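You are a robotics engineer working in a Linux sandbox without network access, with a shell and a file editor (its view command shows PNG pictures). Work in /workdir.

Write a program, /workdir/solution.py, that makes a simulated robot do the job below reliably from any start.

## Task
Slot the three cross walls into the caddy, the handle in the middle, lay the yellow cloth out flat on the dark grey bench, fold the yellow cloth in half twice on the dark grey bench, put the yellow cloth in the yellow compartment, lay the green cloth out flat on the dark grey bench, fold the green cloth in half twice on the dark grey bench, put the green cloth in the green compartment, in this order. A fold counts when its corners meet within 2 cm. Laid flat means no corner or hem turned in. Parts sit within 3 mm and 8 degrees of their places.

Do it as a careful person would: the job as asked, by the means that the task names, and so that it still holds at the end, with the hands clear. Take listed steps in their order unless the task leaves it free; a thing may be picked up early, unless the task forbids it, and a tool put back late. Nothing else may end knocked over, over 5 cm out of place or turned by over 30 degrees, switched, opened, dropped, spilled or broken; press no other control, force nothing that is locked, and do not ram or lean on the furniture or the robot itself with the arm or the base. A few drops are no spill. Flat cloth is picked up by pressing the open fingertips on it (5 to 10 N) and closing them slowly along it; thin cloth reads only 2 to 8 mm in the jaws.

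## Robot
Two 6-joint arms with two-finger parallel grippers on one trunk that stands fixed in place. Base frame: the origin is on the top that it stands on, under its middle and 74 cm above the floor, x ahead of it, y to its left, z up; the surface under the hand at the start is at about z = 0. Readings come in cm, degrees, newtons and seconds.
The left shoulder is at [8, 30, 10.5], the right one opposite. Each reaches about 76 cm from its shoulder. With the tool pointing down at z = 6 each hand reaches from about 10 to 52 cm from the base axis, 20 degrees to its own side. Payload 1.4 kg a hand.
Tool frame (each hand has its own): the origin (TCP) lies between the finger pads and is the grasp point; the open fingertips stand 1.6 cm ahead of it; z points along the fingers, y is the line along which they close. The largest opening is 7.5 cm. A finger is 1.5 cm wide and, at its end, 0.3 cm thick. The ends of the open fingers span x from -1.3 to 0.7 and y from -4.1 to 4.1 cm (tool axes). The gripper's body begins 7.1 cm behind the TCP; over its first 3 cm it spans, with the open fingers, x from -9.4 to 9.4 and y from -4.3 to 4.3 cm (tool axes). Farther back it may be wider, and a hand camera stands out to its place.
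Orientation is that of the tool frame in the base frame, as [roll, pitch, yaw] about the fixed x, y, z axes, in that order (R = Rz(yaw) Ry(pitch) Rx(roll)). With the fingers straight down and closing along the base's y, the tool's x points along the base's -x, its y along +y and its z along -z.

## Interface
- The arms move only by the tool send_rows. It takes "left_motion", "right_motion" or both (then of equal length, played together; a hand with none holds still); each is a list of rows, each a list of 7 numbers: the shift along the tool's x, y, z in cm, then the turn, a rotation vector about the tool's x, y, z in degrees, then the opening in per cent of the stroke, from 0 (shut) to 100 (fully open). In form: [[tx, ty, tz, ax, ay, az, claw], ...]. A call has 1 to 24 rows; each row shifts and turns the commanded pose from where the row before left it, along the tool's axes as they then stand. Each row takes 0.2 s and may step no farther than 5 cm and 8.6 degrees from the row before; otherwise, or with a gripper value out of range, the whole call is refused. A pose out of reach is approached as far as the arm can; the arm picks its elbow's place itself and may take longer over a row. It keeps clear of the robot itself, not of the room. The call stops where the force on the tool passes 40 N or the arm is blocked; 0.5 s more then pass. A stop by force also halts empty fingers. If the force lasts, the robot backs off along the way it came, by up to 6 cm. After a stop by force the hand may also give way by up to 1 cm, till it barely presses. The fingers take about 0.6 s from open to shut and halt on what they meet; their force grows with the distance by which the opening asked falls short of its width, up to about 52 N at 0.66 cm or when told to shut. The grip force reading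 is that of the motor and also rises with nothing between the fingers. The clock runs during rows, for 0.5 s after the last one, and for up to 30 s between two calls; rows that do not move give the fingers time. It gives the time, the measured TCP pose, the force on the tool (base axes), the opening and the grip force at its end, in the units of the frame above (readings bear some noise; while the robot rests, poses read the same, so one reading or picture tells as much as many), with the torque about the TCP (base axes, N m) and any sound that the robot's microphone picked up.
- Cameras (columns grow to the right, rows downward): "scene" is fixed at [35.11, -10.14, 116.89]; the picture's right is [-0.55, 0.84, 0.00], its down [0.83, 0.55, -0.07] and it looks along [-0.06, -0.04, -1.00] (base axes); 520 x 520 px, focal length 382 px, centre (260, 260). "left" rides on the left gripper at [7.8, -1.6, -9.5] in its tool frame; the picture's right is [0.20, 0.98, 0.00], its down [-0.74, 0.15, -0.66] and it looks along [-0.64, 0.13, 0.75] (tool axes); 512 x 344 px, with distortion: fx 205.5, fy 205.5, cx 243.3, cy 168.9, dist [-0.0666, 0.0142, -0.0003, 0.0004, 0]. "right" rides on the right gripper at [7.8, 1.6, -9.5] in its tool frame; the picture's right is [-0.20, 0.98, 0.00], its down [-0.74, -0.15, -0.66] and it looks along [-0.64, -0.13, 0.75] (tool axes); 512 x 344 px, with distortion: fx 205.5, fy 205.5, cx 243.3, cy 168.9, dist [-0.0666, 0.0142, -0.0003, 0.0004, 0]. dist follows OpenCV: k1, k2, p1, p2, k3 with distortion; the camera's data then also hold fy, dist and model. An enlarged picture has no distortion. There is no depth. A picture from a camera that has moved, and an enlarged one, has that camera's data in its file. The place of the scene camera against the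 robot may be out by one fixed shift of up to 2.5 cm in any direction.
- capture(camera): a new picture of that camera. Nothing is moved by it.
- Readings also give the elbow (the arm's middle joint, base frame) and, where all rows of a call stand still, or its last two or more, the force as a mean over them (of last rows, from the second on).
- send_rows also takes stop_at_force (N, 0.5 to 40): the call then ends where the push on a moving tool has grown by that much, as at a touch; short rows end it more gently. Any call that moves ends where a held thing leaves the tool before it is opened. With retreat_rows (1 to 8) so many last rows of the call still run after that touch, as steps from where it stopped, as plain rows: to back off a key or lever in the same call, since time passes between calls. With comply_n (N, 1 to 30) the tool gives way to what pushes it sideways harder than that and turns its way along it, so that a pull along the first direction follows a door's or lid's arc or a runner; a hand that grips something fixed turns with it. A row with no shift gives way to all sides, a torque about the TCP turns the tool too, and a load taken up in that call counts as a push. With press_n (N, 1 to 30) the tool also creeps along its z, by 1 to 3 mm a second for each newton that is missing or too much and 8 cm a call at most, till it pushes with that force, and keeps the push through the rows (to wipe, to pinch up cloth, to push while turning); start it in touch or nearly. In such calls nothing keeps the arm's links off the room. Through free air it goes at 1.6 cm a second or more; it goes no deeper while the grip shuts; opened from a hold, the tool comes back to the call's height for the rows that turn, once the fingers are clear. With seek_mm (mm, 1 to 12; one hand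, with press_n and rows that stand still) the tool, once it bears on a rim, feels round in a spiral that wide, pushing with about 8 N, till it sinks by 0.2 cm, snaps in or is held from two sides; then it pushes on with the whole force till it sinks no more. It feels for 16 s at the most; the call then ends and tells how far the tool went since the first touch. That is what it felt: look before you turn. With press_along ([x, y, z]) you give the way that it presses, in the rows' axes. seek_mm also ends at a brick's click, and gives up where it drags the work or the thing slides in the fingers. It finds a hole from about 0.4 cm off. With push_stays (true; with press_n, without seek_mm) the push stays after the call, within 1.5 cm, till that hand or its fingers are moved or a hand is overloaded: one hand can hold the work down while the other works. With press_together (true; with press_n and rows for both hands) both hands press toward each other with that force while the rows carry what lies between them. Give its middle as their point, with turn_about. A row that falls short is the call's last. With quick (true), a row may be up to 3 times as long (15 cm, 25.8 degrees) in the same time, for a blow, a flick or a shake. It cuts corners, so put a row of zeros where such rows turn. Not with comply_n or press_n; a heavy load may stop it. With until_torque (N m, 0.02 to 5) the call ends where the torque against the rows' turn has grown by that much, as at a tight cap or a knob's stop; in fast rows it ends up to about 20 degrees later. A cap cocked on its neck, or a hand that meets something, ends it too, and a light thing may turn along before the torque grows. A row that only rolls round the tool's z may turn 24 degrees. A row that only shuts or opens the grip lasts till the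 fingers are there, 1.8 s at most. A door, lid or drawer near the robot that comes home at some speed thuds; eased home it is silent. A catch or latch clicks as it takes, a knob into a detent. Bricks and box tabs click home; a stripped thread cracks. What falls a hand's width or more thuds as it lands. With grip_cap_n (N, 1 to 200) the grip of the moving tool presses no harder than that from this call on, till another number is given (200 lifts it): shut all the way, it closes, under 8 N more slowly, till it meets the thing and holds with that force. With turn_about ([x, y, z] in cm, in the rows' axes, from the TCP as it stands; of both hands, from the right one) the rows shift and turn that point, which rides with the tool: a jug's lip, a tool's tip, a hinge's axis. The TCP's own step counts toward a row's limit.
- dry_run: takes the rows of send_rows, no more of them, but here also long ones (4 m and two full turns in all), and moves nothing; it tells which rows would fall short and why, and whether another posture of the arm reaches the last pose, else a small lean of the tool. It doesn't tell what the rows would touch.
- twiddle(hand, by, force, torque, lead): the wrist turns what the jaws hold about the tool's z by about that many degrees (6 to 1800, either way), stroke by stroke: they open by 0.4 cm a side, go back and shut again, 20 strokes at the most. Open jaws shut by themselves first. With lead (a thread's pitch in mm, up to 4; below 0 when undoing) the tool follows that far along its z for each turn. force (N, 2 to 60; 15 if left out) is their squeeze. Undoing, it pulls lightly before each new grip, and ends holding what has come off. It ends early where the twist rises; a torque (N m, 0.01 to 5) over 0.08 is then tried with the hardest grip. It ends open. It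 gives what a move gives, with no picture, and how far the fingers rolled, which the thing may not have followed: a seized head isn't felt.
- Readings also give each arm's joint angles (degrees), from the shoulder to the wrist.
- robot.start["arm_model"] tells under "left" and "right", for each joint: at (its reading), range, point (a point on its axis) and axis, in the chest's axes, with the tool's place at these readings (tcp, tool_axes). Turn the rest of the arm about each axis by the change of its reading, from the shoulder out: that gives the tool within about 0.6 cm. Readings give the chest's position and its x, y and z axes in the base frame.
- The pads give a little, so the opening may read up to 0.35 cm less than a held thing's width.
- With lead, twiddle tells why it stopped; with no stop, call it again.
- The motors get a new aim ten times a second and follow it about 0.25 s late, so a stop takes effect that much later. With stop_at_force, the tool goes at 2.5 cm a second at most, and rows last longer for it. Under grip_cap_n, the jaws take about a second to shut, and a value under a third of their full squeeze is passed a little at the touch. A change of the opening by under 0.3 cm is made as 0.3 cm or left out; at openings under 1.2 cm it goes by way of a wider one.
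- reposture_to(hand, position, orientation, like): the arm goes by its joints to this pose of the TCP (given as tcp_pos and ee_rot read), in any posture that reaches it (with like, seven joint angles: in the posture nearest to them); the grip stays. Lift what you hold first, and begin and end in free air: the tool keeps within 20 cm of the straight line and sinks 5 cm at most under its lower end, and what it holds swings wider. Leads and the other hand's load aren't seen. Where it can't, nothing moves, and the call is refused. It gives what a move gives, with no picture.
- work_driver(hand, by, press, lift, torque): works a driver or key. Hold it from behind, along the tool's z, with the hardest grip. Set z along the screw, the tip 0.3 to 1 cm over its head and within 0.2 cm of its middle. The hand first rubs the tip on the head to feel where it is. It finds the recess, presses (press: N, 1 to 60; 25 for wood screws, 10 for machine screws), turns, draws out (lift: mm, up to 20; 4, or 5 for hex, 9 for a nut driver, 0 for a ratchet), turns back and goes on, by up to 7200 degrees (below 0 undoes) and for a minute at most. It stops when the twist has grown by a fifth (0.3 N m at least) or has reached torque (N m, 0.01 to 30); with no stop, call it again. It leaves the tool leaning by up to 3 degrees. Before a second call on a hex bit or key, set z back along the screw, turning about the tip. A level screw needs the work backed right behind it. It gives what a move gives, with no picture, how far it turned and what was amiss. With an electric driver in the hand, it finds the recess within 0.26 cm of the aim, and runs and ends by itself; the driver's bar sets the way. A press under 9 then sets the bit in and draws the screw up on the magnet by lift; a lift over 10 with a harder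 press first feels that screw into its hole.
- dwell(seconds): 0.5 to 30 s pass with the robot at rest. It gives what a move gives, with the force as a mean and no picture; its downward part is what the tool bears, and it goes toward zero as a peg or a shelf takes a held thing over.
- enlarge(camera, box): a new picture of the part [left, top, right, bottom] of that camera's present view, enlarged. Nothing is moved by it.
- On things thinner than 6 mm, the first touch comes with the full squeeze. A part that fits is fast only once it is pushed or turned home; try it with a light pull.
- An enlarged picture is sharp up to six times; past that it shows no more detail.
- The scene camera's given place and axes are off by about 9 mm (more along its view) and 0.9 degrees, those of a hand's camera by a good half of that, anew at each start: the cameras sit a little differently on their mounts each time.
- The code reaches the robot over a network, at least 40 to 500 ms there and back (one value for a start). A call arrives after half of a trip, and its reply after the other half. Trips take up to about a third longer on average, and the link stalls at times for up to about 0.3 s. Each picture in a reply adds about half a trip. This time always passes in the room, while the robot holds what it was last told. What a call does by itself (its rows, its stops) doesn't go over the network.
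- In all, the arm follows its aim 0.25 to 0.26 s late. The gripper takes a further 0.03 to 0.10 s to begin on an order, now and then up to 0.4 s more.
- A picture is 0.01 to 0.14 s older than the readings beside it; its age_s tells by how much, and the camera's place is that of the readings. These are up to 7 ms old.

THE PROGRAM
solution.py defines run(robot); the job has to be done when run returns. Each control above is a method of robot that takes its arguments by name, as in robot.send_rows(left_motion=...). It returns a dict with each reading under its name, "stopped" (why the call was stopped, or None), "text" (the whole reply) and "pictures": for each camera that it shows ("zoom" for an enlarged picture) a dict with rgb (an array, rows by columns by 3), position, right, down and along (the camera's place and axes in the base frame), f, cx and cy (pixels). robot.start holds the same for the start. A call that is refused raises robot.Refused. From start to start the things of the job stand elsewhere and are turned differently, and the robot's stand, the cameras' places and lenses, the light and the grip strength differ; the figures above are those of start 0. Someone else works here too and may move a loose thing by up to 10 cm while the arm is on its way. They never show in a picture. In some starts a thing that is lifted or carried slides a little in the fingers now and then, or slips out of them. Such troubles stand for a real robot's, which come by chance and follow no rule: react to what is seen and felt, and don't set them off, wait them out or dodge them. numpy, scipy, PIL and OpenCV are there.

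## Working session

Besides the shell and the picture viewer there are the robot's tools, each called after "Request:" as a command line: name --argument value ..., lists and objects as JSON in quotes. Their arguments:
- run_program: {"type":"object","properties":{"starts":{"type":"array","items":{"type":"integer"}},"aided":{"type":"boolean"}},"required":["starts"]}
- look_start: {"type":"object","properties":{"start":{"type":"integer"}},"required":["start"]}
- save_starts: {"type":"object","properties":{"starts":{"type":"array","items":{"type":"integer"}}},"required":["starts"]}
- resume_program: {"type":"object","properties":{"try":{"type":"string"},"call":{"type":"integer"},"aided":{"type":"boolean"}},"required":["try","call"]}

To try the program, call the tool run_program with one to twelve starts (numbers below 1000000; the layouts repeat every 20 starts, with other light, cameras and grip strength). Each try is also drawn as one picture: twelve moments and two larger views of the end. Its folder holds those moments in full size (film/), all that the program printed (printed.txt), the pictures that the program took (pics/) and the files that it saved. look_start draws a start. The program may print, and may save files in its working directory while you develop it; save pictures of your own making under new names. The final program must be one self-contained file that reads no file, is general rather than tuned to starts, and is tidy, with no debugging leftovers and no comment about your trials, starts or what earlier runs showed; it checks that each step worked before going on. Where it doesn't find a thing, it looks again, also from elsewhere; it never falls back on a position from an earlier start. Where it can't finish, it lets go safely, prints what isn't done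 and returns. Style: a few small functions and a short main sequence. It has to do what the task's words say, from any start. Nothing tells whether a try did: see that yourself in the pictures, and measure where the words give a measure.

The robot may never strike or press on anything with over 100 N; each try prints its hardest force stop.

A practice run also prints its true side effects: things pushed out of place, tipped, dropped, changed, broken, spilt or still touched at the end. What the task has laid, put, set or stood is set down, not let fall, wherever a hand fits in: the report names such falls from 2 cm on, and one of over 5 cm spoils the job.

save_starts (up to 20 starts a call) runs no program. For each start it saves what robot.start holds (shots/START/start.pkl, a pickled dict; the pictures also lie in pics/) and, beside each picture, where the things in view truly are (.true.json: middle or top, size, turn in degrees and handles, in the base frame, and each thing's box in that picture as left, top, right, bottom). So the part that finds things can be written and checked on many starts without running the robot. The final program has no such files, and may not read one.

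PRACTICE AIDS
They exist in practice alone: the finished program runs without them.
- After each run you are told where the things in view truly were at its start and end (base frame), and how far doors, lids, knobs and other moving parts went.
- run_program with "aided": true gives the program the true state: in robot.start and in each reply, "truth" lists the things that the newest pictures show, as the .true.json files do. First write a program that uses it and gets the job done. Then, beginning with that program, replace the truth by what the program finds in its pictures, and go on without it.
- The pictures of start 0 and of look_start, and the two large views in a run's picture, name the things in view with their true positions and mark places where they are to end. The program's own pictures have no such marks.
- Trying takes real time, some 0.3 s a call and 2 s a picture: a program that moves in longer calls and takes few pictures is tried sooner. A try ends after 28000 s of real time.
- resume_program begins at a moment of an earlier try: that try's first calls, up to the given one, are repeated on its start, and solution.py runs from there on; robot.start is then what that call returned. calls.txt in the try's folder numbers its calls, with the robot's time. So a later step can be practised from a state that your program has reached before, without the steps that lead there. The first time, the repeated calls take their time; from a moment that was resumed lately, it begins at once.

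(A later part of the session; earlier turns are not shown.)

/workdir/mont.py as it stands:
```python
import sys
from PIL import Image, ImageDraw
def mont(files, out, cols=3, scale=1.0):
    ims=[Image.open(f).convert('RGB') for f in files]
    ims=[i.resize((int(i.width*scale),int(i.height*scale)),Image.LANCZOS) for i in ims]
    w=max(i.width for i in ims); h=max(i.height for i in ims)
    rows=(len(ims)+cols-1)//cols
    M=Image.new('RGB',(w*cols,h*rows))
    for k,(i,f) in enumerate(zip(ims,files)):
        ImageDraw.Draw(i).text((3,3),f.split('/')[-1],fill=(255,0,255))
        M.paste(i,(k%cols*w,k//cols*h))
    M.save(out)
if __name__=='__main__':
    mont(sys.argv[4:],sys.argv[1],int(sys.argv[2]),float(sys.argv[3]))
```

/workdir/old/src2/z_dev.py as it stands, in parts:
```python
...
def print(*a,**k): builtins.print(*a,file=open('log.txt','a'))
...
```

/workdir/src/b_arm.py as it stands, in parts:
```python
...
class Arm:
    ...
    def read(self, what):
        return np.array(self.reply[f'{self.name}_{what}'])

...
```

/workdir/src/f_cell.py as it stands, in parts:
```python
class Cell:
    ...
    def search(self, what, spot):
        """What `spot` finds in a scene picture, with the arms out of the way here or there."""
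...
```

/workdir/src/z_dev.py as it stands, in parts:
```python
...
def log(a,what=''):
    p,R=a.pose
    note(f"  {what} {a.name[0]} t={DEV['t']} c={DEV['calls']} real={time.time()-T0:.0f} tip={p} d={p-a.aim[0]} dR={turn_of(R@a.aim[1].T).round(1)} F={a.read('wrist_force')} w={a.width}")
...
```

```bash
cd /workdir; ls runs/081_start166/ | sed -n 1,140p | tr '\n' ' '; python3 mont.py /tmp/m1.png 3 1 runs/081_start166/k05[1-6]_*.jpg
```

```text
calls.txt cp_end.pkl cp_green_flat.pkl cp_green_in.pkl cp_green_once.pkl cp_green_twice.pkl cp_yellow_flat.pkl cp_yellow_in.pkl cp_yellow_once.pkl cp_yellow_twice.pkl film film.png k001_16.jpg k002_23.jpg k003_24.jpg k004_28.jpg k005_29.jpg k006_29.jpg k007_30.jpg k008_34.jpg k009_35.jpg k010_35.jpg k011_38.jpg k012_38.jpg k013_40.jpg k014_41.jpg k015_41.jpg k016_44.jpg k017_51.jpg k018_52.jpg k019_56.jpg k020_57.jpg k021_57.jpg k022_58.jpg k023_62.jpg k024_63.jpg k025_63.jpg k026_67.jpg k027_70.jpg k028_70.jpg k029_72.jpg k030_73.jpg k031_73.jpg k032_76.jpg k033_83.jpg k034_84.jpg k035_88.jpg k036_89.jpg k037_89.jpg k038_90.jpg k039_94.jpg k040_95.jpg k041_95.jpg k042_98.jpg k043_98.jpg k044_100.jpg k045_101.jpg k046_101.jpg k047_104.jpg k048_114.jpg k049_117c.jpg k050_126c.jpg k051_128s.jpg k052_128s.jpg k053_129s.jpg k054_129s.jpg k055_141pil.jpg k056_147c.jpg k057_163c.jpg k058_175c.jpg k059_189c.jpg k060_195s.jpg k061_210pir.jpg k062_215s.jpg k063_217s.jpg k064_219s.jpg k065_221dor.jpg k066_236irr.jpg k067_251c.jpg k068_254.jpg k069_269c.jpg k070_286c.jpg k071_299c.jpg k072_310unl.jpg k073_315pil.jpg k074_323e.jpg k075_327c.jpg k076_336c.jpg k077_345c.jpg k078_347s.jpg k079_347s.jpg k080_348s.jpg k081_348s.jpg k082_362pil.jpg k083_368c.jpg k084_382c.jpg k085_398c.jpg k086_404s.jpg k087_418pir.jpg k088_423s.jpg k089_425s.jpg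 k090_427s.jpg k091_429dor.jpg k092_444irr.jpg k093_459c.jpg k094_462.jpg k095_475c.jpg k096_489c.jpg k097_500unl.jpg k098_505pil.jpg k099_516e.jpg k100_528unl.jpg k101_533pil.jpg k102_541e.jpg k103_544.jpg k104_554.jpg log.txt p067.png p069.png p070.png p071.png p093.png p095.png p096.png pics printed.txt rec.jsonl solution.py 
```

```bash
cd /workdir; python3 mont.py /tmp/m1.png 4 .9 runs/081_start166/k05[1-7]_*.jpg runs/081_start166/k083_*.jpg; python3 mont.py /tmp/m2.png 4 .9 runs/081_start168/k05[1-3]_*.jpg runs/081_start168/k08[4-9]_*.jpg; ls runs/081_start168/k05[1-3]_*.jpg runs/081_start168/k08[4-9]_*.jpg
```

```text
runs/081_start168/k051_126c.jpg
runs/081_start168/k052_128s.jpg
runs/081_start168/k053_142c.jpg
runs/081_start168/k084_365pil.jpg
runs/081_start168/k085_371c.jpg
runs/081_start168/k086_386c.jpg
runs/081_start168/k087_403c.jpg
runs/081_start168/k088_409s.jpg
runs/081_start168/k089_420pir.jpg
```

View /tmp/m1.png

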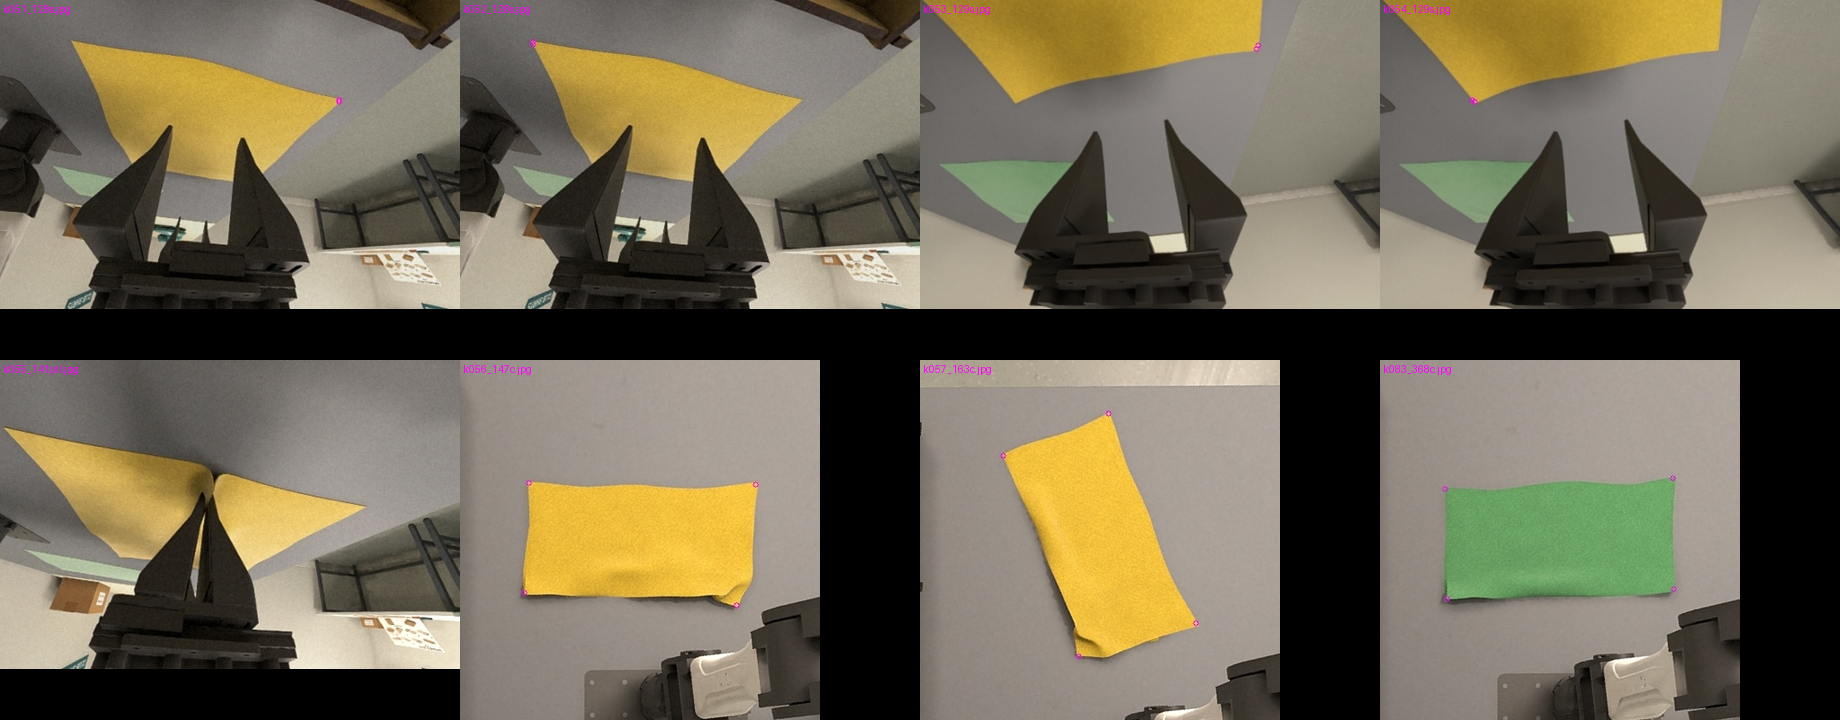

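View /tmp/m2.png

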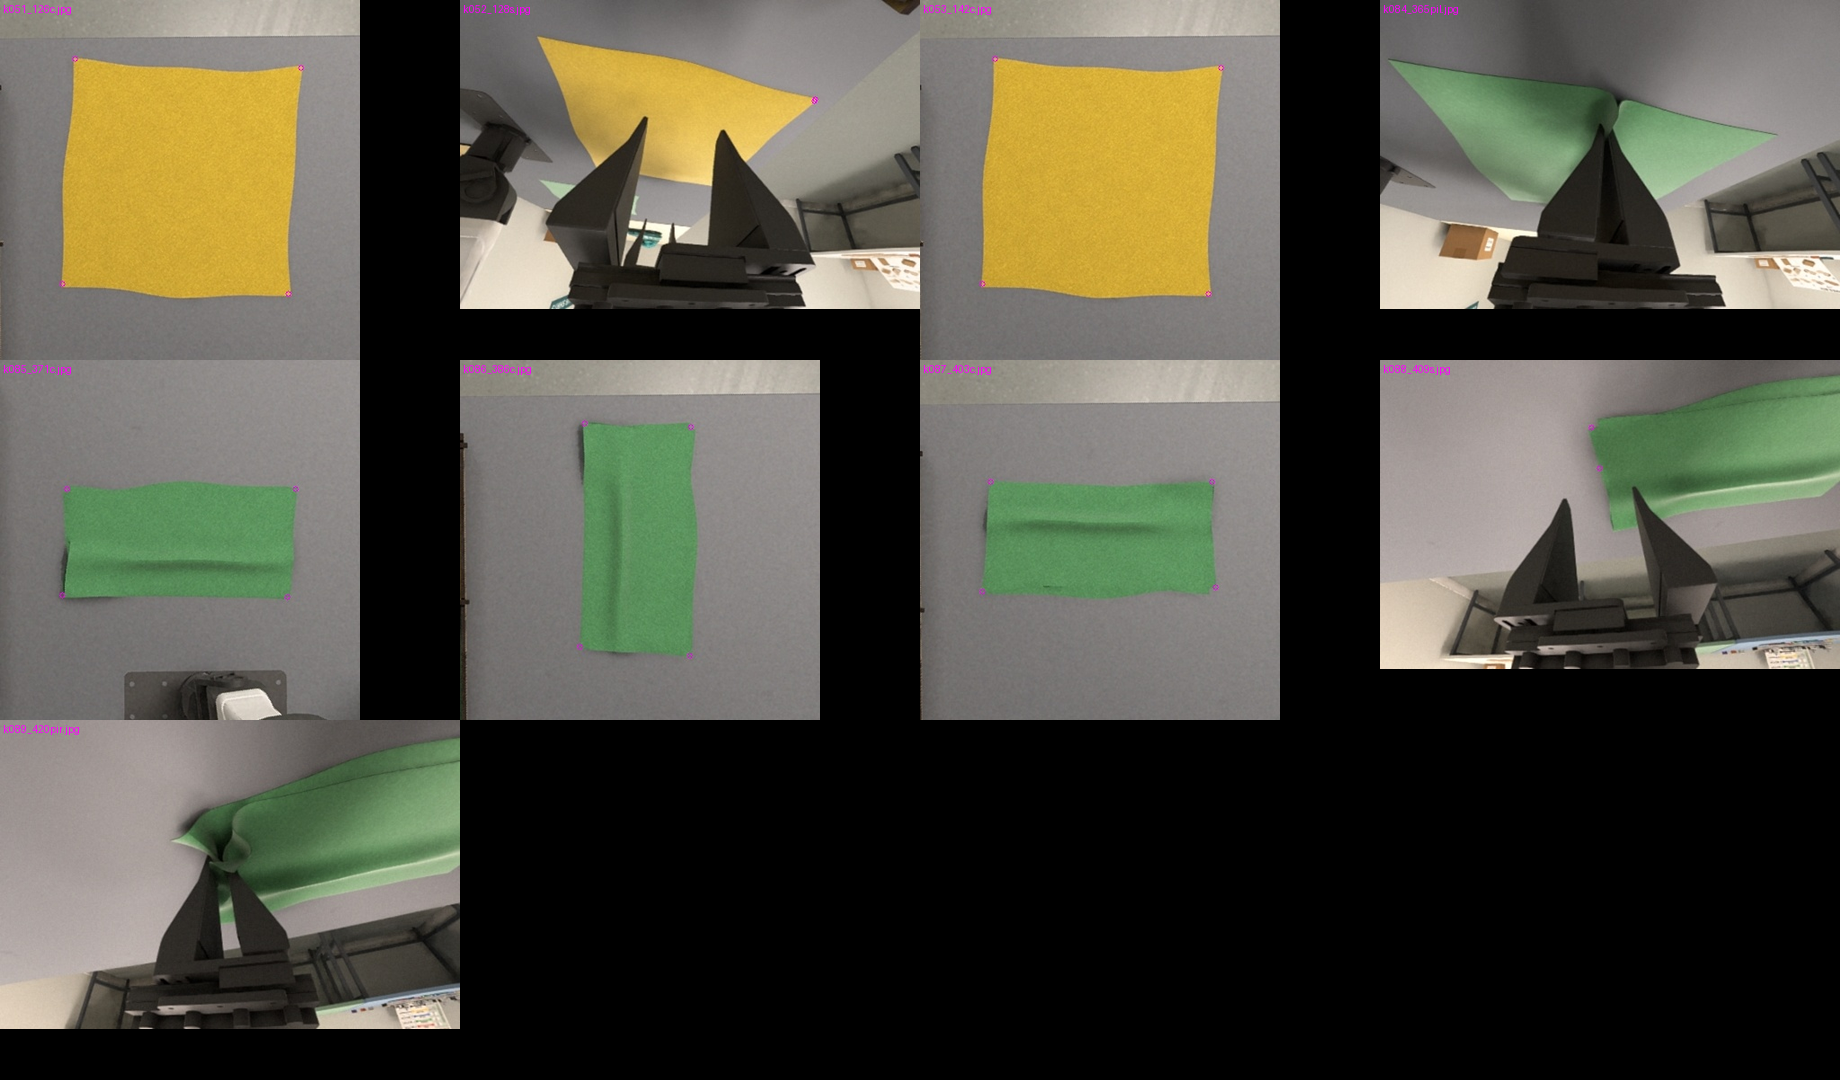

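```bash
cd /workdir; cat > an23.py <<'E'
import re,glob,sys,json,numpy as np
for r in sys.argv[1:]:
  for f in sorted(glob.glob(f'runs/{r}_start*/log.txt')):
    t=open(f).read()
    for m in re.finditer(r'## (\w+)_once.*?\n(.*?)(?=\n## |\Z)',t,re.S):
        b=m[2]; d=re.search(r'   done .*? d \[(.*?)\] P (.*)',b); 
        if not d: continue
        p=re.search(r'   pinched  w \[(.*?)\] d .*? P (.*)',b); s=re.findall(r'see \w+ at .*? size \[(.*?)\] area (\d+) bow \[(.*?)\] sides \[(.*?)\] fill \[(.*?)\].*?top (\S+)',b)
        P=np.array([[float(x) for x in q.split()] for q in re.findall(r'\[(.*?)\]',p[2])]); tips=re.findall(r'pinched [lr] .*?tip=\[(.*?)\] d=\[(.*?)\].*?F=\[(.*?)\]',b)
        D=[float(x) for x in d[1].split()]
        print(f[5:17],m[1][0],'w',p[1],'d',D[:2],'x',P[:,0].round(1),'z',[x[0].split()[2] for x in tips],'F',[x[2].split()[2] for x in tips], *(s[0] if s else ()),'***' if D[1]>1.3 else '')
E
python3 an23.py 078 079 081 | cut -c1-260; ls runs | tail -40 | tr '\n' ' '
```

```text
081_start164 y w 0.18 0.18 d [0.3, 1.0] x [ 12.8  12.6 -11.7 -11. ] z ['0.47', '0.14'] F ['7.9', '9.8'] 14.2 28.4 381 -0.2   0.09 27.65 13.41 27.53 13.11 0.29 0.29 0.35 0.26 1.3 
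081_start164 g w 0.21 0.18 d [0.3, 1.1] x [ 13.   12.3 -11.7 -10.7] z ['0.49', '0.14'] F ['7.9', '13.3'] 14.46 28.32 380 -0.32  0.06 27.36 13.38 27.55 12.97 0.29 0.3  0.34 0.28 1.5 
081_start165 y w 0.18 0.21 d [0.2, 0.9] x [ 12.7  12.3 -11.9 -11.2] z ['0.5', '0.05'] F ['9.8', '7.6'] 14.37 28.5  384 -0.1   0.05 27.55 13.37 27.85 13.43 0.3  0.3  0.32 0.28 1.4 
081_start165 g w 0.21 0.18 d [0.4, 0.9] x [ 12.2  12.3 -11.8 -11.5] z ['0.57', '0.06'] F ['9.6', '7.6'] 14.44 28.61 386 -0.22  0.05 27.56 13.38 27.66 13.49 0.3  0.31 0.34 0.27 1.4 
081_start166 y w 0.2  0.14 d [0.6, 5.6] x [ 12.3  12.8 -11.3 -12.2] z ['0.47', '0.06'] F ['10.7', '11.3'] 15.33 28.26 381 -0.02 -0.37 27.75 13.36 25.98 14.94 0.28 0.34 0.33 0.27 1.6 ***
081_start166 g w 0.18 0.22 d [0.2, 1.0] x [ 13.2  13.2 -11.1 -10.6] z ['0.56', '0.01'] F ['9.3', '8.'] 14.47 28.72 385 -0.2   0.06 27.78 13.35 27.77 13.55 0.29 0.31 0.31 0.27 1.3 
081_start167 y w 0.19 0.19 d [0.4, 0.9] x [ 12.6  12.4 -11.6 -11.2] z ['0.34', '0.08'] F ['10.5', '7.5'] 14.4 28.6 386 -0.16 -0.02 27.85 13.3  27.77 13.7  0.29 0.3  0.31 0.26 1.5 
081_start167 g w 0.22 0.19 d [0.4, 0.9] x [ 12.5  12.2 -11.9 -11.2] z ['0.3', '0.05'] F ['9.9', '7.5'] 14.4 28.6 389 -0.14  0.   28.   13.5  27.7  13.91 0.27 0.3  0.3  0.25 1.4 
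081_start168 y w 0.18 0.22 d [0.5, 0.9] x [ 12.5  13.3 -11.1 -11.3] z ['0.29', '0.06'] F ['11.1', '8.1'] 14.49 28.64 386 0.03 0.03 27.71 13.49 27.53 13.72 0.31 0.29 0.3  0.28 1.6 
081_start168 g w 0.22 0.22 d [0.9, 1.1] x [ 12.5  12.5 -11.9 -11.4] z ['0.32', '0.05'] F ['11.1', '7.4'] 14.52 28.8  387  0.25 -0.1  27.95 12.99 27.45 13.3  0.37 0.3  0.32 0.3  1.3 
081_start169 y w 0.19 0.22 d [0.5, 0.9] x [ 12.4  12.1 -11.9 -11.4] z ['0.24', '0.12'] F ['11.2', '6.2'] 14.48 28.91 388 -0.08 -0.03 27.77 13.6  27.77 13.6  0.29 0.28 0.31 0.28 1.6 
081_start169 g w 0.19 0.22 d [0.6, 0.9] x [ 12.7  11.9 -12.1 -11.1] z ['0.18', '0.12'] F ['7.3', '8.3'] 14.54 29.02 391 -0.19 -0.02 27.81 13.55 27.99 13.75 0.3  0.27 0.32 0.26 1.6 
081_start170 y w 0.2  0.18 d [0.3, 0.9] x [ 12.4  12.3 -11.9 -11.3] z ['0.47', '0.01'] F ['6.8', '7.8'] 14.62 28.83 384  0.03 -0.   27.56 13.76 27.76 13.75 0.3  0.29 0.3  0.28 1.3 
081_start170 g w 0.2 0.2 d [0.4, 1.0] x [ 11.9  12.4 -11.6 -11.9] z ['0.43', '0.03'] F ['8.1', '5.5'] 14.57 28.82 388 -0.05  0.02 27.76 13.8  27.77 14.   0.3  0.29 0.3  0.26 1.5 
081_start171 y w 0.18 0.22 d [0.4, 1.0] x [ 12.2  12.  -12.2 -11.7] z ['0.74', '0.11'] F ['7.1', '6.1'] 14.69 28.89 388  0.   -0.04 27.82 13.75 27.82 13.75 0.28 0.29 0.31 0.28 1.2 
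081_start172 y w 0.2  0.24 d [0.5, 0.8] x [ 12.4  12.1 -12.  -11.2] z ['0.04', '0.09'] F ['8.3', '7.9'] 14.6 28.2 381 -0.14  0.   27.61 13.1  27.45 13.4  0.29 0.32 0.33 0.26 1.5 
081_start172 g w 0.2 0.2 d [1.2, 2.0] x [ 13.6  12.3 -11.6  -9.8] z ['0.', '0.09'] F ['6.9', '6.8'] 14.23 28.98 377 -0.3  -0.01 27.35 11.99 27.13 13.68 0.35 0.31 0.32 0.25 3.4 ***
081_start173 y w 0.21 0.21 d [0.4, 1.0] x [ 13.1  12.  -12.1 -10.5] z ['0.31', '0.15'] F ['9.4', '7.3'] 14.51 28.4  382 -0.15  0.02 27.57 13.35 27.57 13.55 0.3  0.29 0.32 0.27 1.4 
081_start173 g w 0.21 0.21 d [1.4, 1.6] x [ 12.  -11.4 -11.5  11.3] z ['0.35', '0.19'] F ['9.6', '7.3'] 14.25 29.02 382 -0.15  0.23 27.53 12.97 27.41 13.59 0.35 0.33 0.31 0.27 1.9 ***
081_start174 y w 0.2 0.2 d [0.3, 0.8] x [ 12.1  12.2 -12.  -11.5] z ['0.53', '-0.07'] F ['13.', '8.5'] 14.44 28.72 386 -0.06  0.   27.77 13.55 27.56 13.75 0.3  0.29 0.3  0.27 1.4 
081_start174 g w 0.2 0.2 d [0.2, 0.8] x [ 12.6  11.9 -12.1 -10.9] z ['0.58', '-0.06'] F ['9.', '9.'] 14.62 28.81 389  0.   -0.07 27.7  13.85 27.63 13.66 0.26 0.29 0.33 0.29 1.2 
081_start175 y w 0.16 0.21 d [0.1, 1.0] x [ 11.6  12.  -12.2 -12.2] z ['0.97', '0.1'] F ['9.9', '8.'] 14.93 28.73 389 0.14 0.06 27.56 13.95 27.76 13.95 0.29 0.3  0.3  0.28 1.3 
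081_start175 g w 0.18 0.19 d [0.5, 1.0] x [ 12.5  12.1 -12.  -11.3] z ['0.98', '0.11'] F ['10.3', '7.5'] 14.54 28.52 387 -0.01  0.07 27.55 13.97 27.75 13.96 0.29 0.3  0.28 0.28 1.4 
075_start131 076_start85 077_start85 078_start85 079_start132 079_start133 079_start134 079_start135 079_start136 079_start137 079_start138 079_start139 079_start140 079_start141 079_start142 079_start143 080_start144 080_start145 080_start146 080_start147 080_start148 080_start149 080_start150 080_start151 080_start152 080_start153 080_start160 080_start163 081_start164 081_start165 081_start166 081_start167 081_start168 081_start169 081_start170 081_start171 081_start172 081_start173 081_start174 081_start175 
```

```bash
cd /workdir; grep -n "## \|   done\|   pinched  w" runs/079_start13[23]/log.txt | cut -c1-220 | head -40; grep -h "see green" runs/081_start172/log.txt runs/081_start173/log.txt | cut -c1-200; grep -h "slide\|tug\|spread" runs/081_start172/log.txt | cut -c1-200
```

```text
runs/079_start132/log.txt:114:## yellow call 112 t=176.6
runs/079_start132/log.txt:137:## yellowflat call 167 t=273.7
runs/079_start132/log.txt:160:   pinched  w [0.19 0.19] d [23.6 24.5 28.  28.2 36.7 37.3] P [ 12.1 -15.    0.1] [12.6 13.2  0.1] [-11.9  13.6   0.1] [-11.5 -14.4   0.3]
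runs/079_start132/log.txt:164:   done     w [2.96 3.01] d [ 0.8  1.  27.4 27.9 28.2 28.7] P [ -1.7 -15.1   0.2] [-0.9 13.1  0.2] [-1.8 13.6  0.1] [ -1.9 -14.3   0.1]
runs/079_start132/log.txt:165:## yellowonce call 194 t=315.6
runs/079_start132/log.txt:184:   pinched  w [2.96 0.31] d [ 0.8  1.1 24.  24.7 24.9 25.6] P [-13.9  -7.6   0.2] [11.7 -6.6  0.6] [10.8 -6.2  0.2] [-13.2  -7.2   0.1]
runs/079_start132/log.txt:190:   done     w [2.96 3.01] d [0.9 1.2 1.3 1.4 1.8 2.4] P [-16.   -7.2   0.2] [-15.7  -6.2   0.9] [-14.4  -6.    1.4] [-15.1  -7.    0.1]
runs/079_start132/log.txt:191:## yellowtwice call 253 t=408.0
runs/079_start132/log.txt:207:   pinched  w [0.2 7.5] d [1.  1.2 1.2 1.3 1.6 2.2] P [-6.  -6.9  0.2] [-5.7 -5.9  0.8] [-4.4 -5.7  1.3] [-5.1 -6.6  0.1]
runs/079_start132/log.txt:210:   done     w [1.79 7.5 ] d [1.  1.  1.2 1.4 1.7 2.4] P [-8.6 -7.2  0.7] [-8.3 -6.1  1.2] [-7.2 -5.7  1.9] [-7.7 -6.7  0.6]
runs/079_start132/log.txt:211:## yellowin call 300 t=491.9
runs/079_start132/log.txt:212:## green call 300 t=491.9
runs/079_start132/log.txt:229:## greenflat call 347 t=587.3
runs/079_start132/log.txt:252:   pinched  w [0.19 0.24] d [23.9 23.9 28.  28.1 36.2 37.5] P [-13.  -14.4   0.3] [ 11.  -14.3   0.1] [11.8 13.8  0.1] [-12.1  13.7   0.1]
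runs/079_start132/log.txt:257:   done     w [2.98 3.03] d [ 0.2  0.8 27.9 28.  28.1 28.2] P [ -2.6 -14.5   0.1] [ -2.8 -14.3   0.2] [-1.4 13.6  0.1] [-2.2 13.6  0.1]
runs/079_start132/log.txt:258:## greenonce call 375 t=628.6
runs/079_start132/log.txt:278:   pinched  w [2.98 0.32] d [ 0.2  1.1 24.3 24.4 24.4 24.5] P [-13.7  -6.9   0.1] [-13.6  -6.8   0.2] [10.8 -6.7  0.6] [10.7 -5.7  0.1]
runs/079_start132/log.txt:284:   done     w [2.98 3.03] d [0.2 1.1 1.4 2.7 3.5 3.7] P [-16.5  -7.    0.1] [-16.4  -6.8   0.2] [-16.2  -5.8   0.7] [-14.   -5.    2.1]
runs/079_start132/log.txt:285:## greentwice call 436 t=721.5
runs/079_start132/log.txt:299:   pinched  w [0.  7.5] d [0.3 1.3 1.6 1.6 2.7 3. ] P [-6.1 -6.6  0.1] [-5.9 -6.4  0.2] [-5.7 -5.3  0.9] [-4.4 -4.7  1.7]
runs/079_start132/log.txt:301:   done     w [2.96 7.5 ] d [0.3 1.3 1.6 1.7 2.7 3. ] P [-6.1 -6.6  0.1] [-5.9 -6.4  0.2] [-5.7 -5.3  0.9] [-4.3 -4.7  1.7]
runs/079_start132/log.txt:307:   pinched  w [0.  7.5] d [0.2 1.2 1.4 1.5 2.4 2.7] P [-5.7 -6.9  0.1] [-5.6 -6.7  0.2] [-5.5 -5.7  0.8] [-4.3 -5.1  1.5]
runs/079_start132/log.txt:309:   done     w [2.98 7.5 ] d [0.2 1.2 1.4 1.6 2.5 2.8] P [-5.7 -6.9  0.1] [-5.6 -6.7  0.2] [-5.4 -5.7  0.8] [-4.2 -5.1  1.6]
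runs/079_start132/log.txt:322:   pinched  w [0.  7.5] d [0.4 1.1 1.4 1.5 2.4 2.8] P [-6.  -6.8  0.1] [-5.8 -6.5  0.2] [-5.7 -5.5  0.6] [-4.5 -4.8  1.4]
runs/079_start132/log.txt:324:   done     w [2.96 7.5 ] d [0.4 1.1 1.4 1.5 2.4 2.8] P [-6.  -6.8  0.1] [-5.8 -6.5  0.2] [-5.7 -5.5  0.6] [-4.5 -4.8  1.4]
runs/079_start133/log.txt:115:## yellow call 116 t=195.3
runs/079_start133/log.txt:124:## yellowflat call 144 t=260.9
runs/079_start133/log.txt:141:   pinched  w [0.18 0.21] d [23.3 24.4 27.9 28.1 36.3 37.3] P [ 12.7 -14.8   0.1] [12.3 13.3  0.1] [-12.1  13.1   0.1] [-10.6 -14.8   0.3]
runs/079_start133/log.txt:145:   done     w [2.97 3.03] d [ 0.7  1.2 27.6 27.7 28.2 28.3] P [ -1.  -15.1   0.1] [-0.7 13.1  0.2] [-1.4 13.2  0.1] [ -2.  -14.5   0.1]
runs/079_start133/log.txt:146:## yellowonce call 167 t=304.5
runs/079_start133/log.txt:165:   pinched  w [2.97 0.36] d [ 1.   1.3 24.3 24.7 25.5 25.9] P [-14.2  -7.4   0.1] [11.7 -6.9  0.4] [10.5 -6.6  0.1] [-13.8  -6.5   0.1]
runs/079_start133/log.txt:171:   done     w [2.97 3.03] d [1.1 1.1 1.3 1.8 1.8 1.8] P [-14.9  -7.2   0.2] [-15.6  -6.8   1. ] [-14.6  -6.4   1.8] [-14.1  -6.4   0.1]
runs/079_start133/log.txt:172:## yellowtwice call 226 t=403.9
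runs/079_start133/log.txt:185:   pinched  w [0.24 7.5 ] d [0.9 1.1 1.4 1.4 1.6 1.8] P [-4.5 -7.   0.2] [-4.9 -6.7  0.9] [-3.9 -6.3  1.7] [-3.9 -6.2  0.1]
runs/079_start133/log.txt:188:   done     w [1.77 7.5 ] d [0.6 1.  1.1 1.3 1.4 1.8] P [-7.8 -6.3  0.7] [-7.6 -6.1  1.2] [-6.6 -5.8  2. ] [-6.9 -5.6  0.6]
runs/079_start133/log.txt:189:## yellowin call 270 t=492.1
runs/079_start133/log.txt:190:## green call 270 t=492.1
runs/079_start133/log.txt:226:   pinched  w [0.24 0.18] d [24.3 24.4 25.5 28.2 35.3 37.1] P [-24.8 -15.4   0.2] [ -0.6 -13.3   0.9] [-0.  12.2  0.1] [-24.4  12.8   0.1]
runs/079_start133/log.txt:258:   pinched  w [0.21 0.18] d [23.5 23.8 25.3 27.1 34.  36.5] P [  3.3 -13.1   0.5] [-20.5 -13.1   0.1] [-21.2  14.    0.8] [ 2.2 12.2  0.2]
runs/079_start133/log.txt:286:   pinched  w [0.18 0.18] d [15.1 16.7 26.  26.4 29.2 32.1] P [-19.  -13.4   2.7] [ -2.3 -12.6   2. ] [-1.3 13.3  0.1] [-16.4  12.8   0.8]
  see green at [ 13.48 -62.05] 9.5 size [19.8 21.9] area 329 bow [-0.33  0.79] sides [17.05 18.99 21.49 14.08] fill [0.29 0.29 0.27 0.31] TRUE open 0.45 top 4.2 d [14.3 17.5 18.8 22.1 24.8 26.4] corne
  see green at [ 27.72 -61.11] -16.2 size [27.41 26.45] area 595 bow [-0.16 -1.17] sides [19.62 23.72 25.86 26.62] fill [0.31 0.3  0.27 0.37] TRUE open 0.82 top 2.5 d [19.8 23.6 26.5 27.2 31.4 36.8] c
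  see green at [ 31.   -28.49] -11.7 size [28.15 28.83] area 743 bow [0.23 0.49] sides [27.02 27.22 27.25 26.66] fill [0.3  0.29 0.28 0.29] TRUE open 1.0 top 0.9 d [27.2 27.6 27.7 27.7 38.6 39.3] corn
  see green at [ 31.42 -27.77] 35.9 size [27.93 27.79] area 674 bow [-0.01 -0.46] sides [26.64 22.97 27.77 27.74] fill [0.26 0.28 0.22 0.25] TRUE open 0.93 top 1.9 d [23.  26.8 27.9 28.  36.9 37.7] co
  see green at [ 32.46 -27.14] 32.3 size [27.76 28.97] area 736 bow [0.27 0.21] sides [28.   26.3  27.89 27.55] fill [0.25 0.25 0.21 0.24] TRUE open 1.0 top 1.6 d [26.3 27.6 27.9 28.2 38.5 39.3] corne
  see green at [ 32.94 -25.42] 32.3 size [28.36 28.88] area 754 bow [0.28 0.47] sides [27.95 27.71 27.8  27.38] fill [0.23 0.26 0.21 0.25] TRUE open 1.0 top 0.7 d [27.4 27.7 27.8 28.1 38.9 39.6] corne
  see green at [ 31.95 -25.98] -17.4 size [28.01 28.17] area 702 bow [-0.18  0.72] sides [27.46 27.62 25.93 25.31] fill [0.26 0.29 0.29 0.24] TRUE open 0.95 top 2.1 d [25.4 26.4 27.7 28.1 37.4 38.6] c
  see green at [ 33.57 -27.48] -17.9 size [29.2 28.1] area 745 bow [-0.27  0.2 ] sides [27.43 27.45 26.71 27.5 ] fill [0.28 0.28 0.31 0.28] TRUE open 1.0 top 1.2 d [27.1 27.8 27.9 28.  38.4 40. ] corn
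  see green at [ 32.38 -26.58] -11.3 size [28.17 28.32] area 722 bow [-0.29  0.61] sides [27.09 27.6  26.39 25.91] fill [0.29 0.31 0.31 0.28] TRUE open 0.98 top 1.6 d [26.3 27.  27.8 28.1 37.9 39.3] c
  see green at [ 32.27 -26.2 ] -10.5 size [27.94 28.53] area 697 bow [-0.35  0.97] sides [27.34 27.44 26.39 24.27] fill [0.29 0.3  0.31 0.24] TRUE open 0.95 top 2.0 d [24.4 27.  27.7 28.  37.  38.7] c
  see green at [ 30.26 -23.4 ] -1.1 size [27.61 28.97] area 677 bow [-0.37  1.18] sides [27.22 27.16 27.21 22.23] fill [0.28 0.28 0.31 0.27] TRUE open 0.91 top 2.2 d [22.4 27.5 27.9 27.9 36.5 38.1] co
  see green at [ 31.5 -24.2] -1.8 size [28.09 28.62] area 735 bow [-0.37  0.62] sides [27.37 27.57 27.16 25.98] fill [0.3  0.29 0.3  0.27] TRUE open 1.0 top 1.5 d [26.2 27.7 27.9 28.1 38.  39.7] corne
  see green at [ 33.52 -25.22] -2.6 size [29.23 28.16] area 746 bow [-0.35  0.24] sides [27.35 27.36 26.65 27.46] fill [0.29 0.3  0.32 0.28] TRUE open 1.0 top 0.9 d [27.3 27.8 27.8 27.9 38.4 40. ] cor
  see green at [ 24.47 -24.69] -1.1 size [14.23 28.98] area 377 bow [-0.3  -0.01] sides [27.35 11.99 27.13 13.68] fill [0.35 0.31 0.32 0.25] TRUE open 0.52 top 3.4 d [ 1.2  2.  26.8 27.9 28.  29.1] co
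  see green at [ 31.95 -25.7 ] -81.4 size [14.13 29.15] area 377 bow [-0.12 -0.14] sides [27.3  12.76 27.98 13.62] fill [0.36 0.25 0.31 0.27] TRUE open 0.53 top 2.9 d [ 1.   2.  26.8 27.7 28.  29. ] c
  see green at [ 32.39 -25.74] -168.5 size [14.55 28.75] area 382 bow [0.09 0.08] sides [27.05 13.98 27.61 13.69] fill [0.36 0.25 0.3  0.27] TRUE open 0.53 top 2.9 d [ 1.2  2.  26.5 27.6 27.7 28.8] co
  see green at [ 32.17 -26.19] -170.0 size [13.96 28.84] area 359 bow [-0.38 -0.06] sides [27.05 11.27 27.01 13.12] fill [0.38 0.38 0.3  0.26] TRUE open 0.5 top 2.2 d [ 1.2  1.4 26.1 26.7 27.5 28.1] c
  see green at [ 30.76 -17.88] -71.6 size [15.38 14.62] area 200 bow [0.36 0.38] sides [14.05 14.79 12.52 13.59] fill [0.32 0.29 0.3  0.31] TRUE open 0.27 top 2.4 d [0.7 1.  1.4 1.7 2.2 2.4] corners [
  see green at [ 30.1  -25.52] 9.0 size [15.51 14.67] area 198 bow [0.19 0.61] sides [13.51 14.63 12.39 13.69] fill [0.36 0.31 0.32 0.28] TRUE open 0.28 top 2.6 d [0.7 1.1 1.5 1.7 2.2 2.3] corners [ 2
  see green at [ 30.15 -26.63] 60.6 size [15.3  15.38] area 197 bow [0.2  0.55] sides [14.04 14.4  12.86 13.88] fill [0.32 0.29 0.27 0.27] TRUE open 0.28 top 2.2 d [0.6 0.7 1.1 1.2 1.6 2.2] corners [ 
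  see green at [ 30.9 -25.7] 90.0 size [15.2 15.2] area 198 bow [0.21 0.47] sides [13.91 14.42 12.64 13.86] fill [0.32 0.28 0.29 0.29] TRUE open 0.29 top 2.3 d [0.7 0.7 1.1 1.4 1.7 2.3] corners [ 37.2
  see green at [ 19.42 -62.57] 8.1 size [19.83 22.04] area 330 bow [-0.44  0.86] sides [16.87 19.01 21.52 14.22] fill [0.3  0.32 0.28 0.31] TRUE open 0.45 top 4.2 d [14.3 17.3 18.9 21.9 24.9 26.2] cor
  see green at [ 27.72 -62.01] -10.4 size [26.92 24.83] area 568 bow [ 0.1  -0.77] sides [19.95 24.43 23.85 25.15] fill [0.29 0.3  0.28 0.35] TRUE open 0.75 top 2.9 d [19.8 24.1 24.6 26.  31.5 35.3] c
  see green at [ 31.19 -30.11] -8.3 size [28.13 28.81] area 745 bow [0.13 0.47] sides [27.12 27.18 27.16 26.11] fill [0.28 0.3  0.31 0.31] TRUE open 1.0 top 1.0 d [27.1 27.5 27.7 27.9 38.7 39.2] corne
  see green at [ 32.91 -31.82] -7.9 size [28.27 28.91] area 754 bow [0.27 0.35] sides [27.67 26.9  27.41 27.18] fill [0.27 0.31 0.28 0.29] TRUE open 1.0 top 0.6 d [27.2 27.7 27.7 28.  39.  39.2] corne
  see green at [ 33.41 -29.06] 42.4 size [27.89 28.23] area 654 bow [-1.19  0.52] sides [19.81 27.14 28.02 27.81] fill [0.23 0.26 0.23 0.25] TRUE open 0.89 top 2.1 d [19.6 27.3 28.1 28.2 36.  36.7] co
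  see green at [ 34.73 -28.9 ] 42.1 size [27.82 28.45] area 721 bow [-0.27  0.45] sides [25.25 27.31 27.9  27.78] fill [0.23 0.26 0.22 0.23] TRUE open 0.98 top 1.8 d [25.2 27.3 27.8 28.1 38.1 38.5] co
  see green at [ 38.08 -29.1 ] 41.3 size [28.24 28.71] area 749 bow [0.3  0.39] sides [27.75 27.26 27.69 27.47] fill [0.23 0.25 0.22 0.26] TRUE open 1.0 top 0.7 d [27.2 27.5 27.6 27.9 39.  39. ] corne
  see green at [ 34.61 -24.63] 13.8 size [28.42 28.78] area 745 bow [0.16 0.26] sides [27.18 26.57 27.82 27.34] fill [0.26 0.3  0.25 0.29] TRUE open 1.0 top 1.0 d [26.7 27.6 27.6 28.1 38.9 39. ] corne
  see green at [ 32.15 -25.68] -15.9 size [27.95 28.14] area 647 bow [ 0.25 -0.71] sides [27.73 22.73 23.62 27.86] fill [0.29 0.28 0.28 0.25] TRUE open 0.88 top 1.7 d [23.1 23.8 28.1 28.1 36.3 36.3] c
  see green at [ 31.23 -23.64] -7.5 size [27.83 27.8 ] area 633 bow [-0.13 -0.94] sides [27.38 20.73 25.12 27.45] fill [0.28 0.28 0.29 0.27] TRUE open 0.86 top 2.0 d [20.8 25.4 27.9 28.  35.6 36.3] co
  see green at [ 33.6 -23. ] 0.0 size [28.6 28.2] area 751 bow [0.41 0.31] sides [26.7 27.8 26.8 27.3] fill [0.28 0.29 0.24 0.32] TRUE open 1.0 top 1.2 d [27.2 27.3 27.7 28.1 38.7 39.3] corners [ 19.2
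  see green at [ 32.93 -26.5 ] -18.7 size [28.23 28.79] area 747 bow [-0.3   0.47] sides [27.37 26.87 27.44 27.06] fill [0.3  0.29 0.28 0.23] TRUE open 1.0 top 1.2 d [27.2 27.3 27.6 27.7 38.6 39. ] co
  see green at [ 33.19 -26.56] -8.7 size [27.94 28.92] area 739 bow [-0.22  0.56] sides [27.21 27.22 26.83 27.03] fill [0.29 0.32 0.27 0.23] TRUE open 1.0 top 1.2 d [27.2 27.3 27.5 27.5 38.  39.4] cor
  see green at [ 33.07 -26.38] -4.8 size [28.07 28.88] area 740 bow [-0.28  0.44] sides [27.09 27.27 27.02 27.03] fill [0.28 0.29 0.3  0.24] TRUE open 0.99 top 1.1 d [27.1 27.4 27.5 27.5 38.  39.4] co
  see green at [ 24.81 -25.97] -6.5 size [14.25 29.02] area 382 bow [-0.15  0.23] sides [27.53 12.97 27.41 13.59] fill [0.35 0.33 0.31 0.27] TRUE open 0.53 top 1.9 d [ 1.4  1.6 26.7 27.8 27.9 29. ] co
  see green at [ 32.26 -27.12] -73.6 size [14.22 29.14] area 381 bow [-0.18  0.16] sides [27.64 13.16 27.54 13.66] fill [0.33 0.32 0.31 0.25] TRUE open 0.53 top 1.9 d [ 1.3  1.5 26.9 27.9 28.  29. ] c
  see green at [ 32.87 -26.36] -181.5 size [14.32 28.99] area 387 bow [0.16 0.15] sides [28.03 13.12 27.17 13.64] fill [0.37 0.31 0.3  0.27] TRUE open 0.53 top 1.9 d [ 1.4  1.5 26.7 27.8 27.9 29. ] co
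  see green at [ 33.41 -18.18] -93.1 size [15.22 14.81] area 213 bow [ 0.12 -0.23] sides [13.68 14.17 12.99 14.52] fill [0.32 0.32 0.34 0.33] TRUE open 0.3 top 1.9 d [1.  1.2 2.  2.  2.5 2.8] corners 
  see green at [ 30.95 -25.4 ] -7.5 size [15.33 14.61] area 211 bow [ 0.05 -0.08] sides [13.55 14.24 13.1  14.61] fill [0.33 0.32 0.35 0.3 ] TRUE open 0.29 top 1.9 d [0.9 1.2 1.8 1.9 2.5 2.7] corners 
  see green at [ 30.77 -26.53] 65.8 size [15.21 15.05] area 209 bow [ 0.12 -0.07] sides [14.08 14.33 12.91 14.72] fill [0.3  0.31 0.35 0.29] TRUE open 0.29 top 2.0 d [1.2 1.2 1.3 1.8 1.8 2.6] corners 
  see green at [ 30.5 -26.1] 90.0 size [15.2 14.8] area 209 bow [ 0.11 -0.03] sides [13.5  14.5  12.81 14.44] fill [0.32 0.31 0.35 0.31] TRUE open 0.29 top 2.0 d [1.2 1.2 1.4 1.7 1.9 2.5] corners [ 37
 slide [ 35.12 -60.01   0.  ] -> [ 32.5  -25.98   0.  ] by -5 cost -9 path [ 33.   -49.    31.39 -14.83]
 slide [ 13.48 -62.05   0.  ] -> [ 32.5  -58.05   0.  ] by -9 cost -3 path [ 19.   -60.    38.29 -56.94]
 slide [ 27.72 -61.11   0.  ] -> [ 32.5  -26.02   0.  ] by 16 cost -5 path [ 31.   -53.    33.38 -17.32]
 tug [ 33.92 -10.06   0.  ]
 tug [35.33 -8.26  0.  ]
 tug [ 40.97 -43.43   0.  ]
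 spread [ 48.2 -15.8   0. ] [ 43.  -42.6   0. ] angle -11
 tug [ 42.2  -37.95   0.  ]
 tug [ 44.8  -38.75   0.  ]
```

```bash
cd /workdir; sed -n '/## green_flat/,/## green_once/p' runs/081_start172/log.txt | grep -v "^  level\|^  touch" | cut -c1-170; ls runs/081_start172/*c.jpg | tail -22 | tr '\n' ' '; python3 mont.py /tmp/m1.png 6 .8 $(ls runs/081_start172/*c.jpg | tail -19|head -18)
```

```text
## green_flat call 317 t=627.7
  see green at [ 13.48 -62.05] 9.5 size [19.8 21.9] area 329 bow [-0.33  0.79] sides [17.05 18.99 21.49 14.08] fill [0.29 0.29 0.27 0.31] TRUE open 0.45 top 4.2 d [14.3 1
 slide [ 13.48 -62.05   0.  ] -> [ 32.5  -58.05   0.  ] by -9 cost -3 path [ 19.   -60.    38.29 -56.94]
  see green at [ 27.72 -61.11] -16.2 size [27.41 26.45] area 595 bow [-0.16 -1.17] sides [19.62 23.72 25.86 26.62] fill [0.31 0.3  0.27 0.37] TRUE open 0.82 top 2.5 d [19
 slide [ 27.72 -61.11   0.  ] -> [ 32.5  -26.02   0.  ] by 16 cost -5 path [ 31.   -53.    33.38 -17.32]
  see green at [ 31.   -28.49] -11.7 size [28.15 28.83] area 743 bow [0.23 0.49] sides [27.02 27.22 27.25 26.66] fill [0.3  0.29 0.28 0.29] TRUE open 1.0 top 0.9 d [27.2 
  swivelled 102 r t=704.7 c=347 real=1221 tip=[ 31.98 -25.31   0.12] d=[-0.52  0.71  0.08] dR=[ 2.   0.6 -0.5] F=[ 2.6  0.6 10.5] w=7.5
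  see green at [ 31.42 -27.77] 35.9 size [27.93 27.79] area 674 bow [-0.01 -0.46] sides [26.64 22.97 27.77 27.74] fill [0.26 0.28 0.22 0.25] TRUE open 0.93 top 1.9 d [23.
 tug [ 33.92 -10.06   0.  ]
  see green at [ 32.46 -27.14] 32.3 size [27.76 28.97] area 736 bow [0.27 0.21] sides [28.   26.3  27.89 27.55] fill [0.25 0.25 0.21 0.24] TRUE open 1.0 top 1.6 d [26.3 2
 tug [35.33 -8.26  0.  ]
  see green at [ 32.94 -25.42] 32.3 size [28.36 28.88] area 754 bow [0.28 0.47] sides [27.95 27.71 27.8  27.38] fill [0.23 0.26 0.21 0.25] TRUE open 1.0 top 0.7 d [27.4 2
  swivelled 58 r t=785.7 c=385 real=1316 tip=[ 32.95 -25.73   0.07] d=[0.45 0.28 0.15] dR=[ 0.4 -1.3 -1.2] F=[3.1 0.4 8.7] w=7.5
  see green at [ 31.95 -25.98] -17.4 size [28.01 28.17] area 702 bow [-0.18  0.72] sides [27.46 27.62 25.93 25.31] fill [0.26 0.29 0.29 0.24] TRUE open 0.95 top 2.1 d [25
 tug [ 40.97 -43.43   0.  ]
  see green at [ 33.57 -27.48] -17.9 size [29.2 28.1] area 745 bow [-0.27  0.2 ] sides [27.43 27.45 26.71 27.5 ] fill [0.28 0.28 0.31 0.28] TRUE open 1.0 top 1.2 d [27.1 
  swivelled 18 r t=826.8 c=406 real=1358 tip=[ 32.57 -26.19   0.05] d=[ 0.07 -0.17  0.04] dR=[-0.2 -0.4 -0.3] F=[ 3.8 -1.5  8.3] w=7.5
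  see green at [ 32.38 -26.58] -11.3 size [28.17 28.32] area 722 bow [-0.29  0.61] sides [27.09 27.6  26.39 25.91] fill [0.29 0.31 0.31 0.28] TRUE open 0.98 top 1.6 d [26
  swivelled 11 r t=849.3 c=418 real=1387 tip=[ 32.8  -25.84   0.06] d=[ 0.3   0.18 -0.01] dR=[ 0.5 -0.8 -0.5] F=[-3.1 -1.5  6.1] w=7.49
  see green at [ 32.27 -26.2 ] -10.5 size [27.94 28.53] area 697 bow [-0.35  0.97] sides [27.34 27.44 26.39 24.27] fill [0.29 0.3  0.31 0.24] TRUE open 0.95 top 2.0 d [24
 spread [ 48.2 -15.8   0. ] [ 43.  -42.6   0. ] angle -11
  swivelled 11 r t=875.4 c=433 real=1420 tip=[ 30.33 -23.09   0.11] d=[ 0.99 -0.08  0.13] dR=[-0.  -2.5  0.5] F=[ 3.7 -2.1  7.9] w=7.49
  see green at [ 30.26 -23.4 ] -1.1 size [27.61 28.97] area 677 bow [-0.37  1.18] sides [27.22 27.16 27.21 22.23] fill [0.28 0.28 0.31 0.27] TRUE open 0.91 top 2.2 d [22.
 tug [ 42.2  -37.95   0.  ]
  see green at [ 31.5 -24.2] -1.8 size [28.09 28.62] area 735 bow [-0.37  0.62] sides [27.37 27.57 27.16 25.98] fill [0.3  0.29 0.3  0.27] TRUE open 1.0 top 1.5 d [26.2 2
 tug [ 44.8  -38.75   0.  ]
  see green at [ 33.52 -25.22] -2.6 size [29.23 28.16] area 746 bow [-0.35  0.24] sides [27.35 27.36 26.65 27.46] fill [0.29 0.3  0.32 0.28] TRUE open 1.0 top 0.9 d [27.3
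PAR once {}
## green_once call 453 t=917.9
runs/081_start172/k075_293c.jpg runs/081_start172/k079_320c.jpg runs/081_start172/k080_328c.jpg runs/081_start172/k081_337c.jpg runs/081_start172/k082_352c.jpg runs/081_start172/k083_362c.jpg runs/081_start172/k084_372c.jpg runs/081_start172/k085_389c.jpg runs/081_start172/k086_397c.jpg runs/081_start172/k087_410c.jpg runs/081_start172/k088_422c.jpg runs/081_start172/k090_437c.jpg runs/081_start172/k091_445c.jpg runs/081_start172/k092_453c.jpg runs/081_start172/k098_476c.jpg runs/081_start172/k099_490c.jpg runs/081_start172/k100_505c.jpg runs/081_start172/k103_534c.jpg runs/081_start172/k111_596c.jpg runs/081_start172/k113_613c.jpg runs/081_start172/k114_627c.jpg runs/081_start172/k115_639c.jpg 
```

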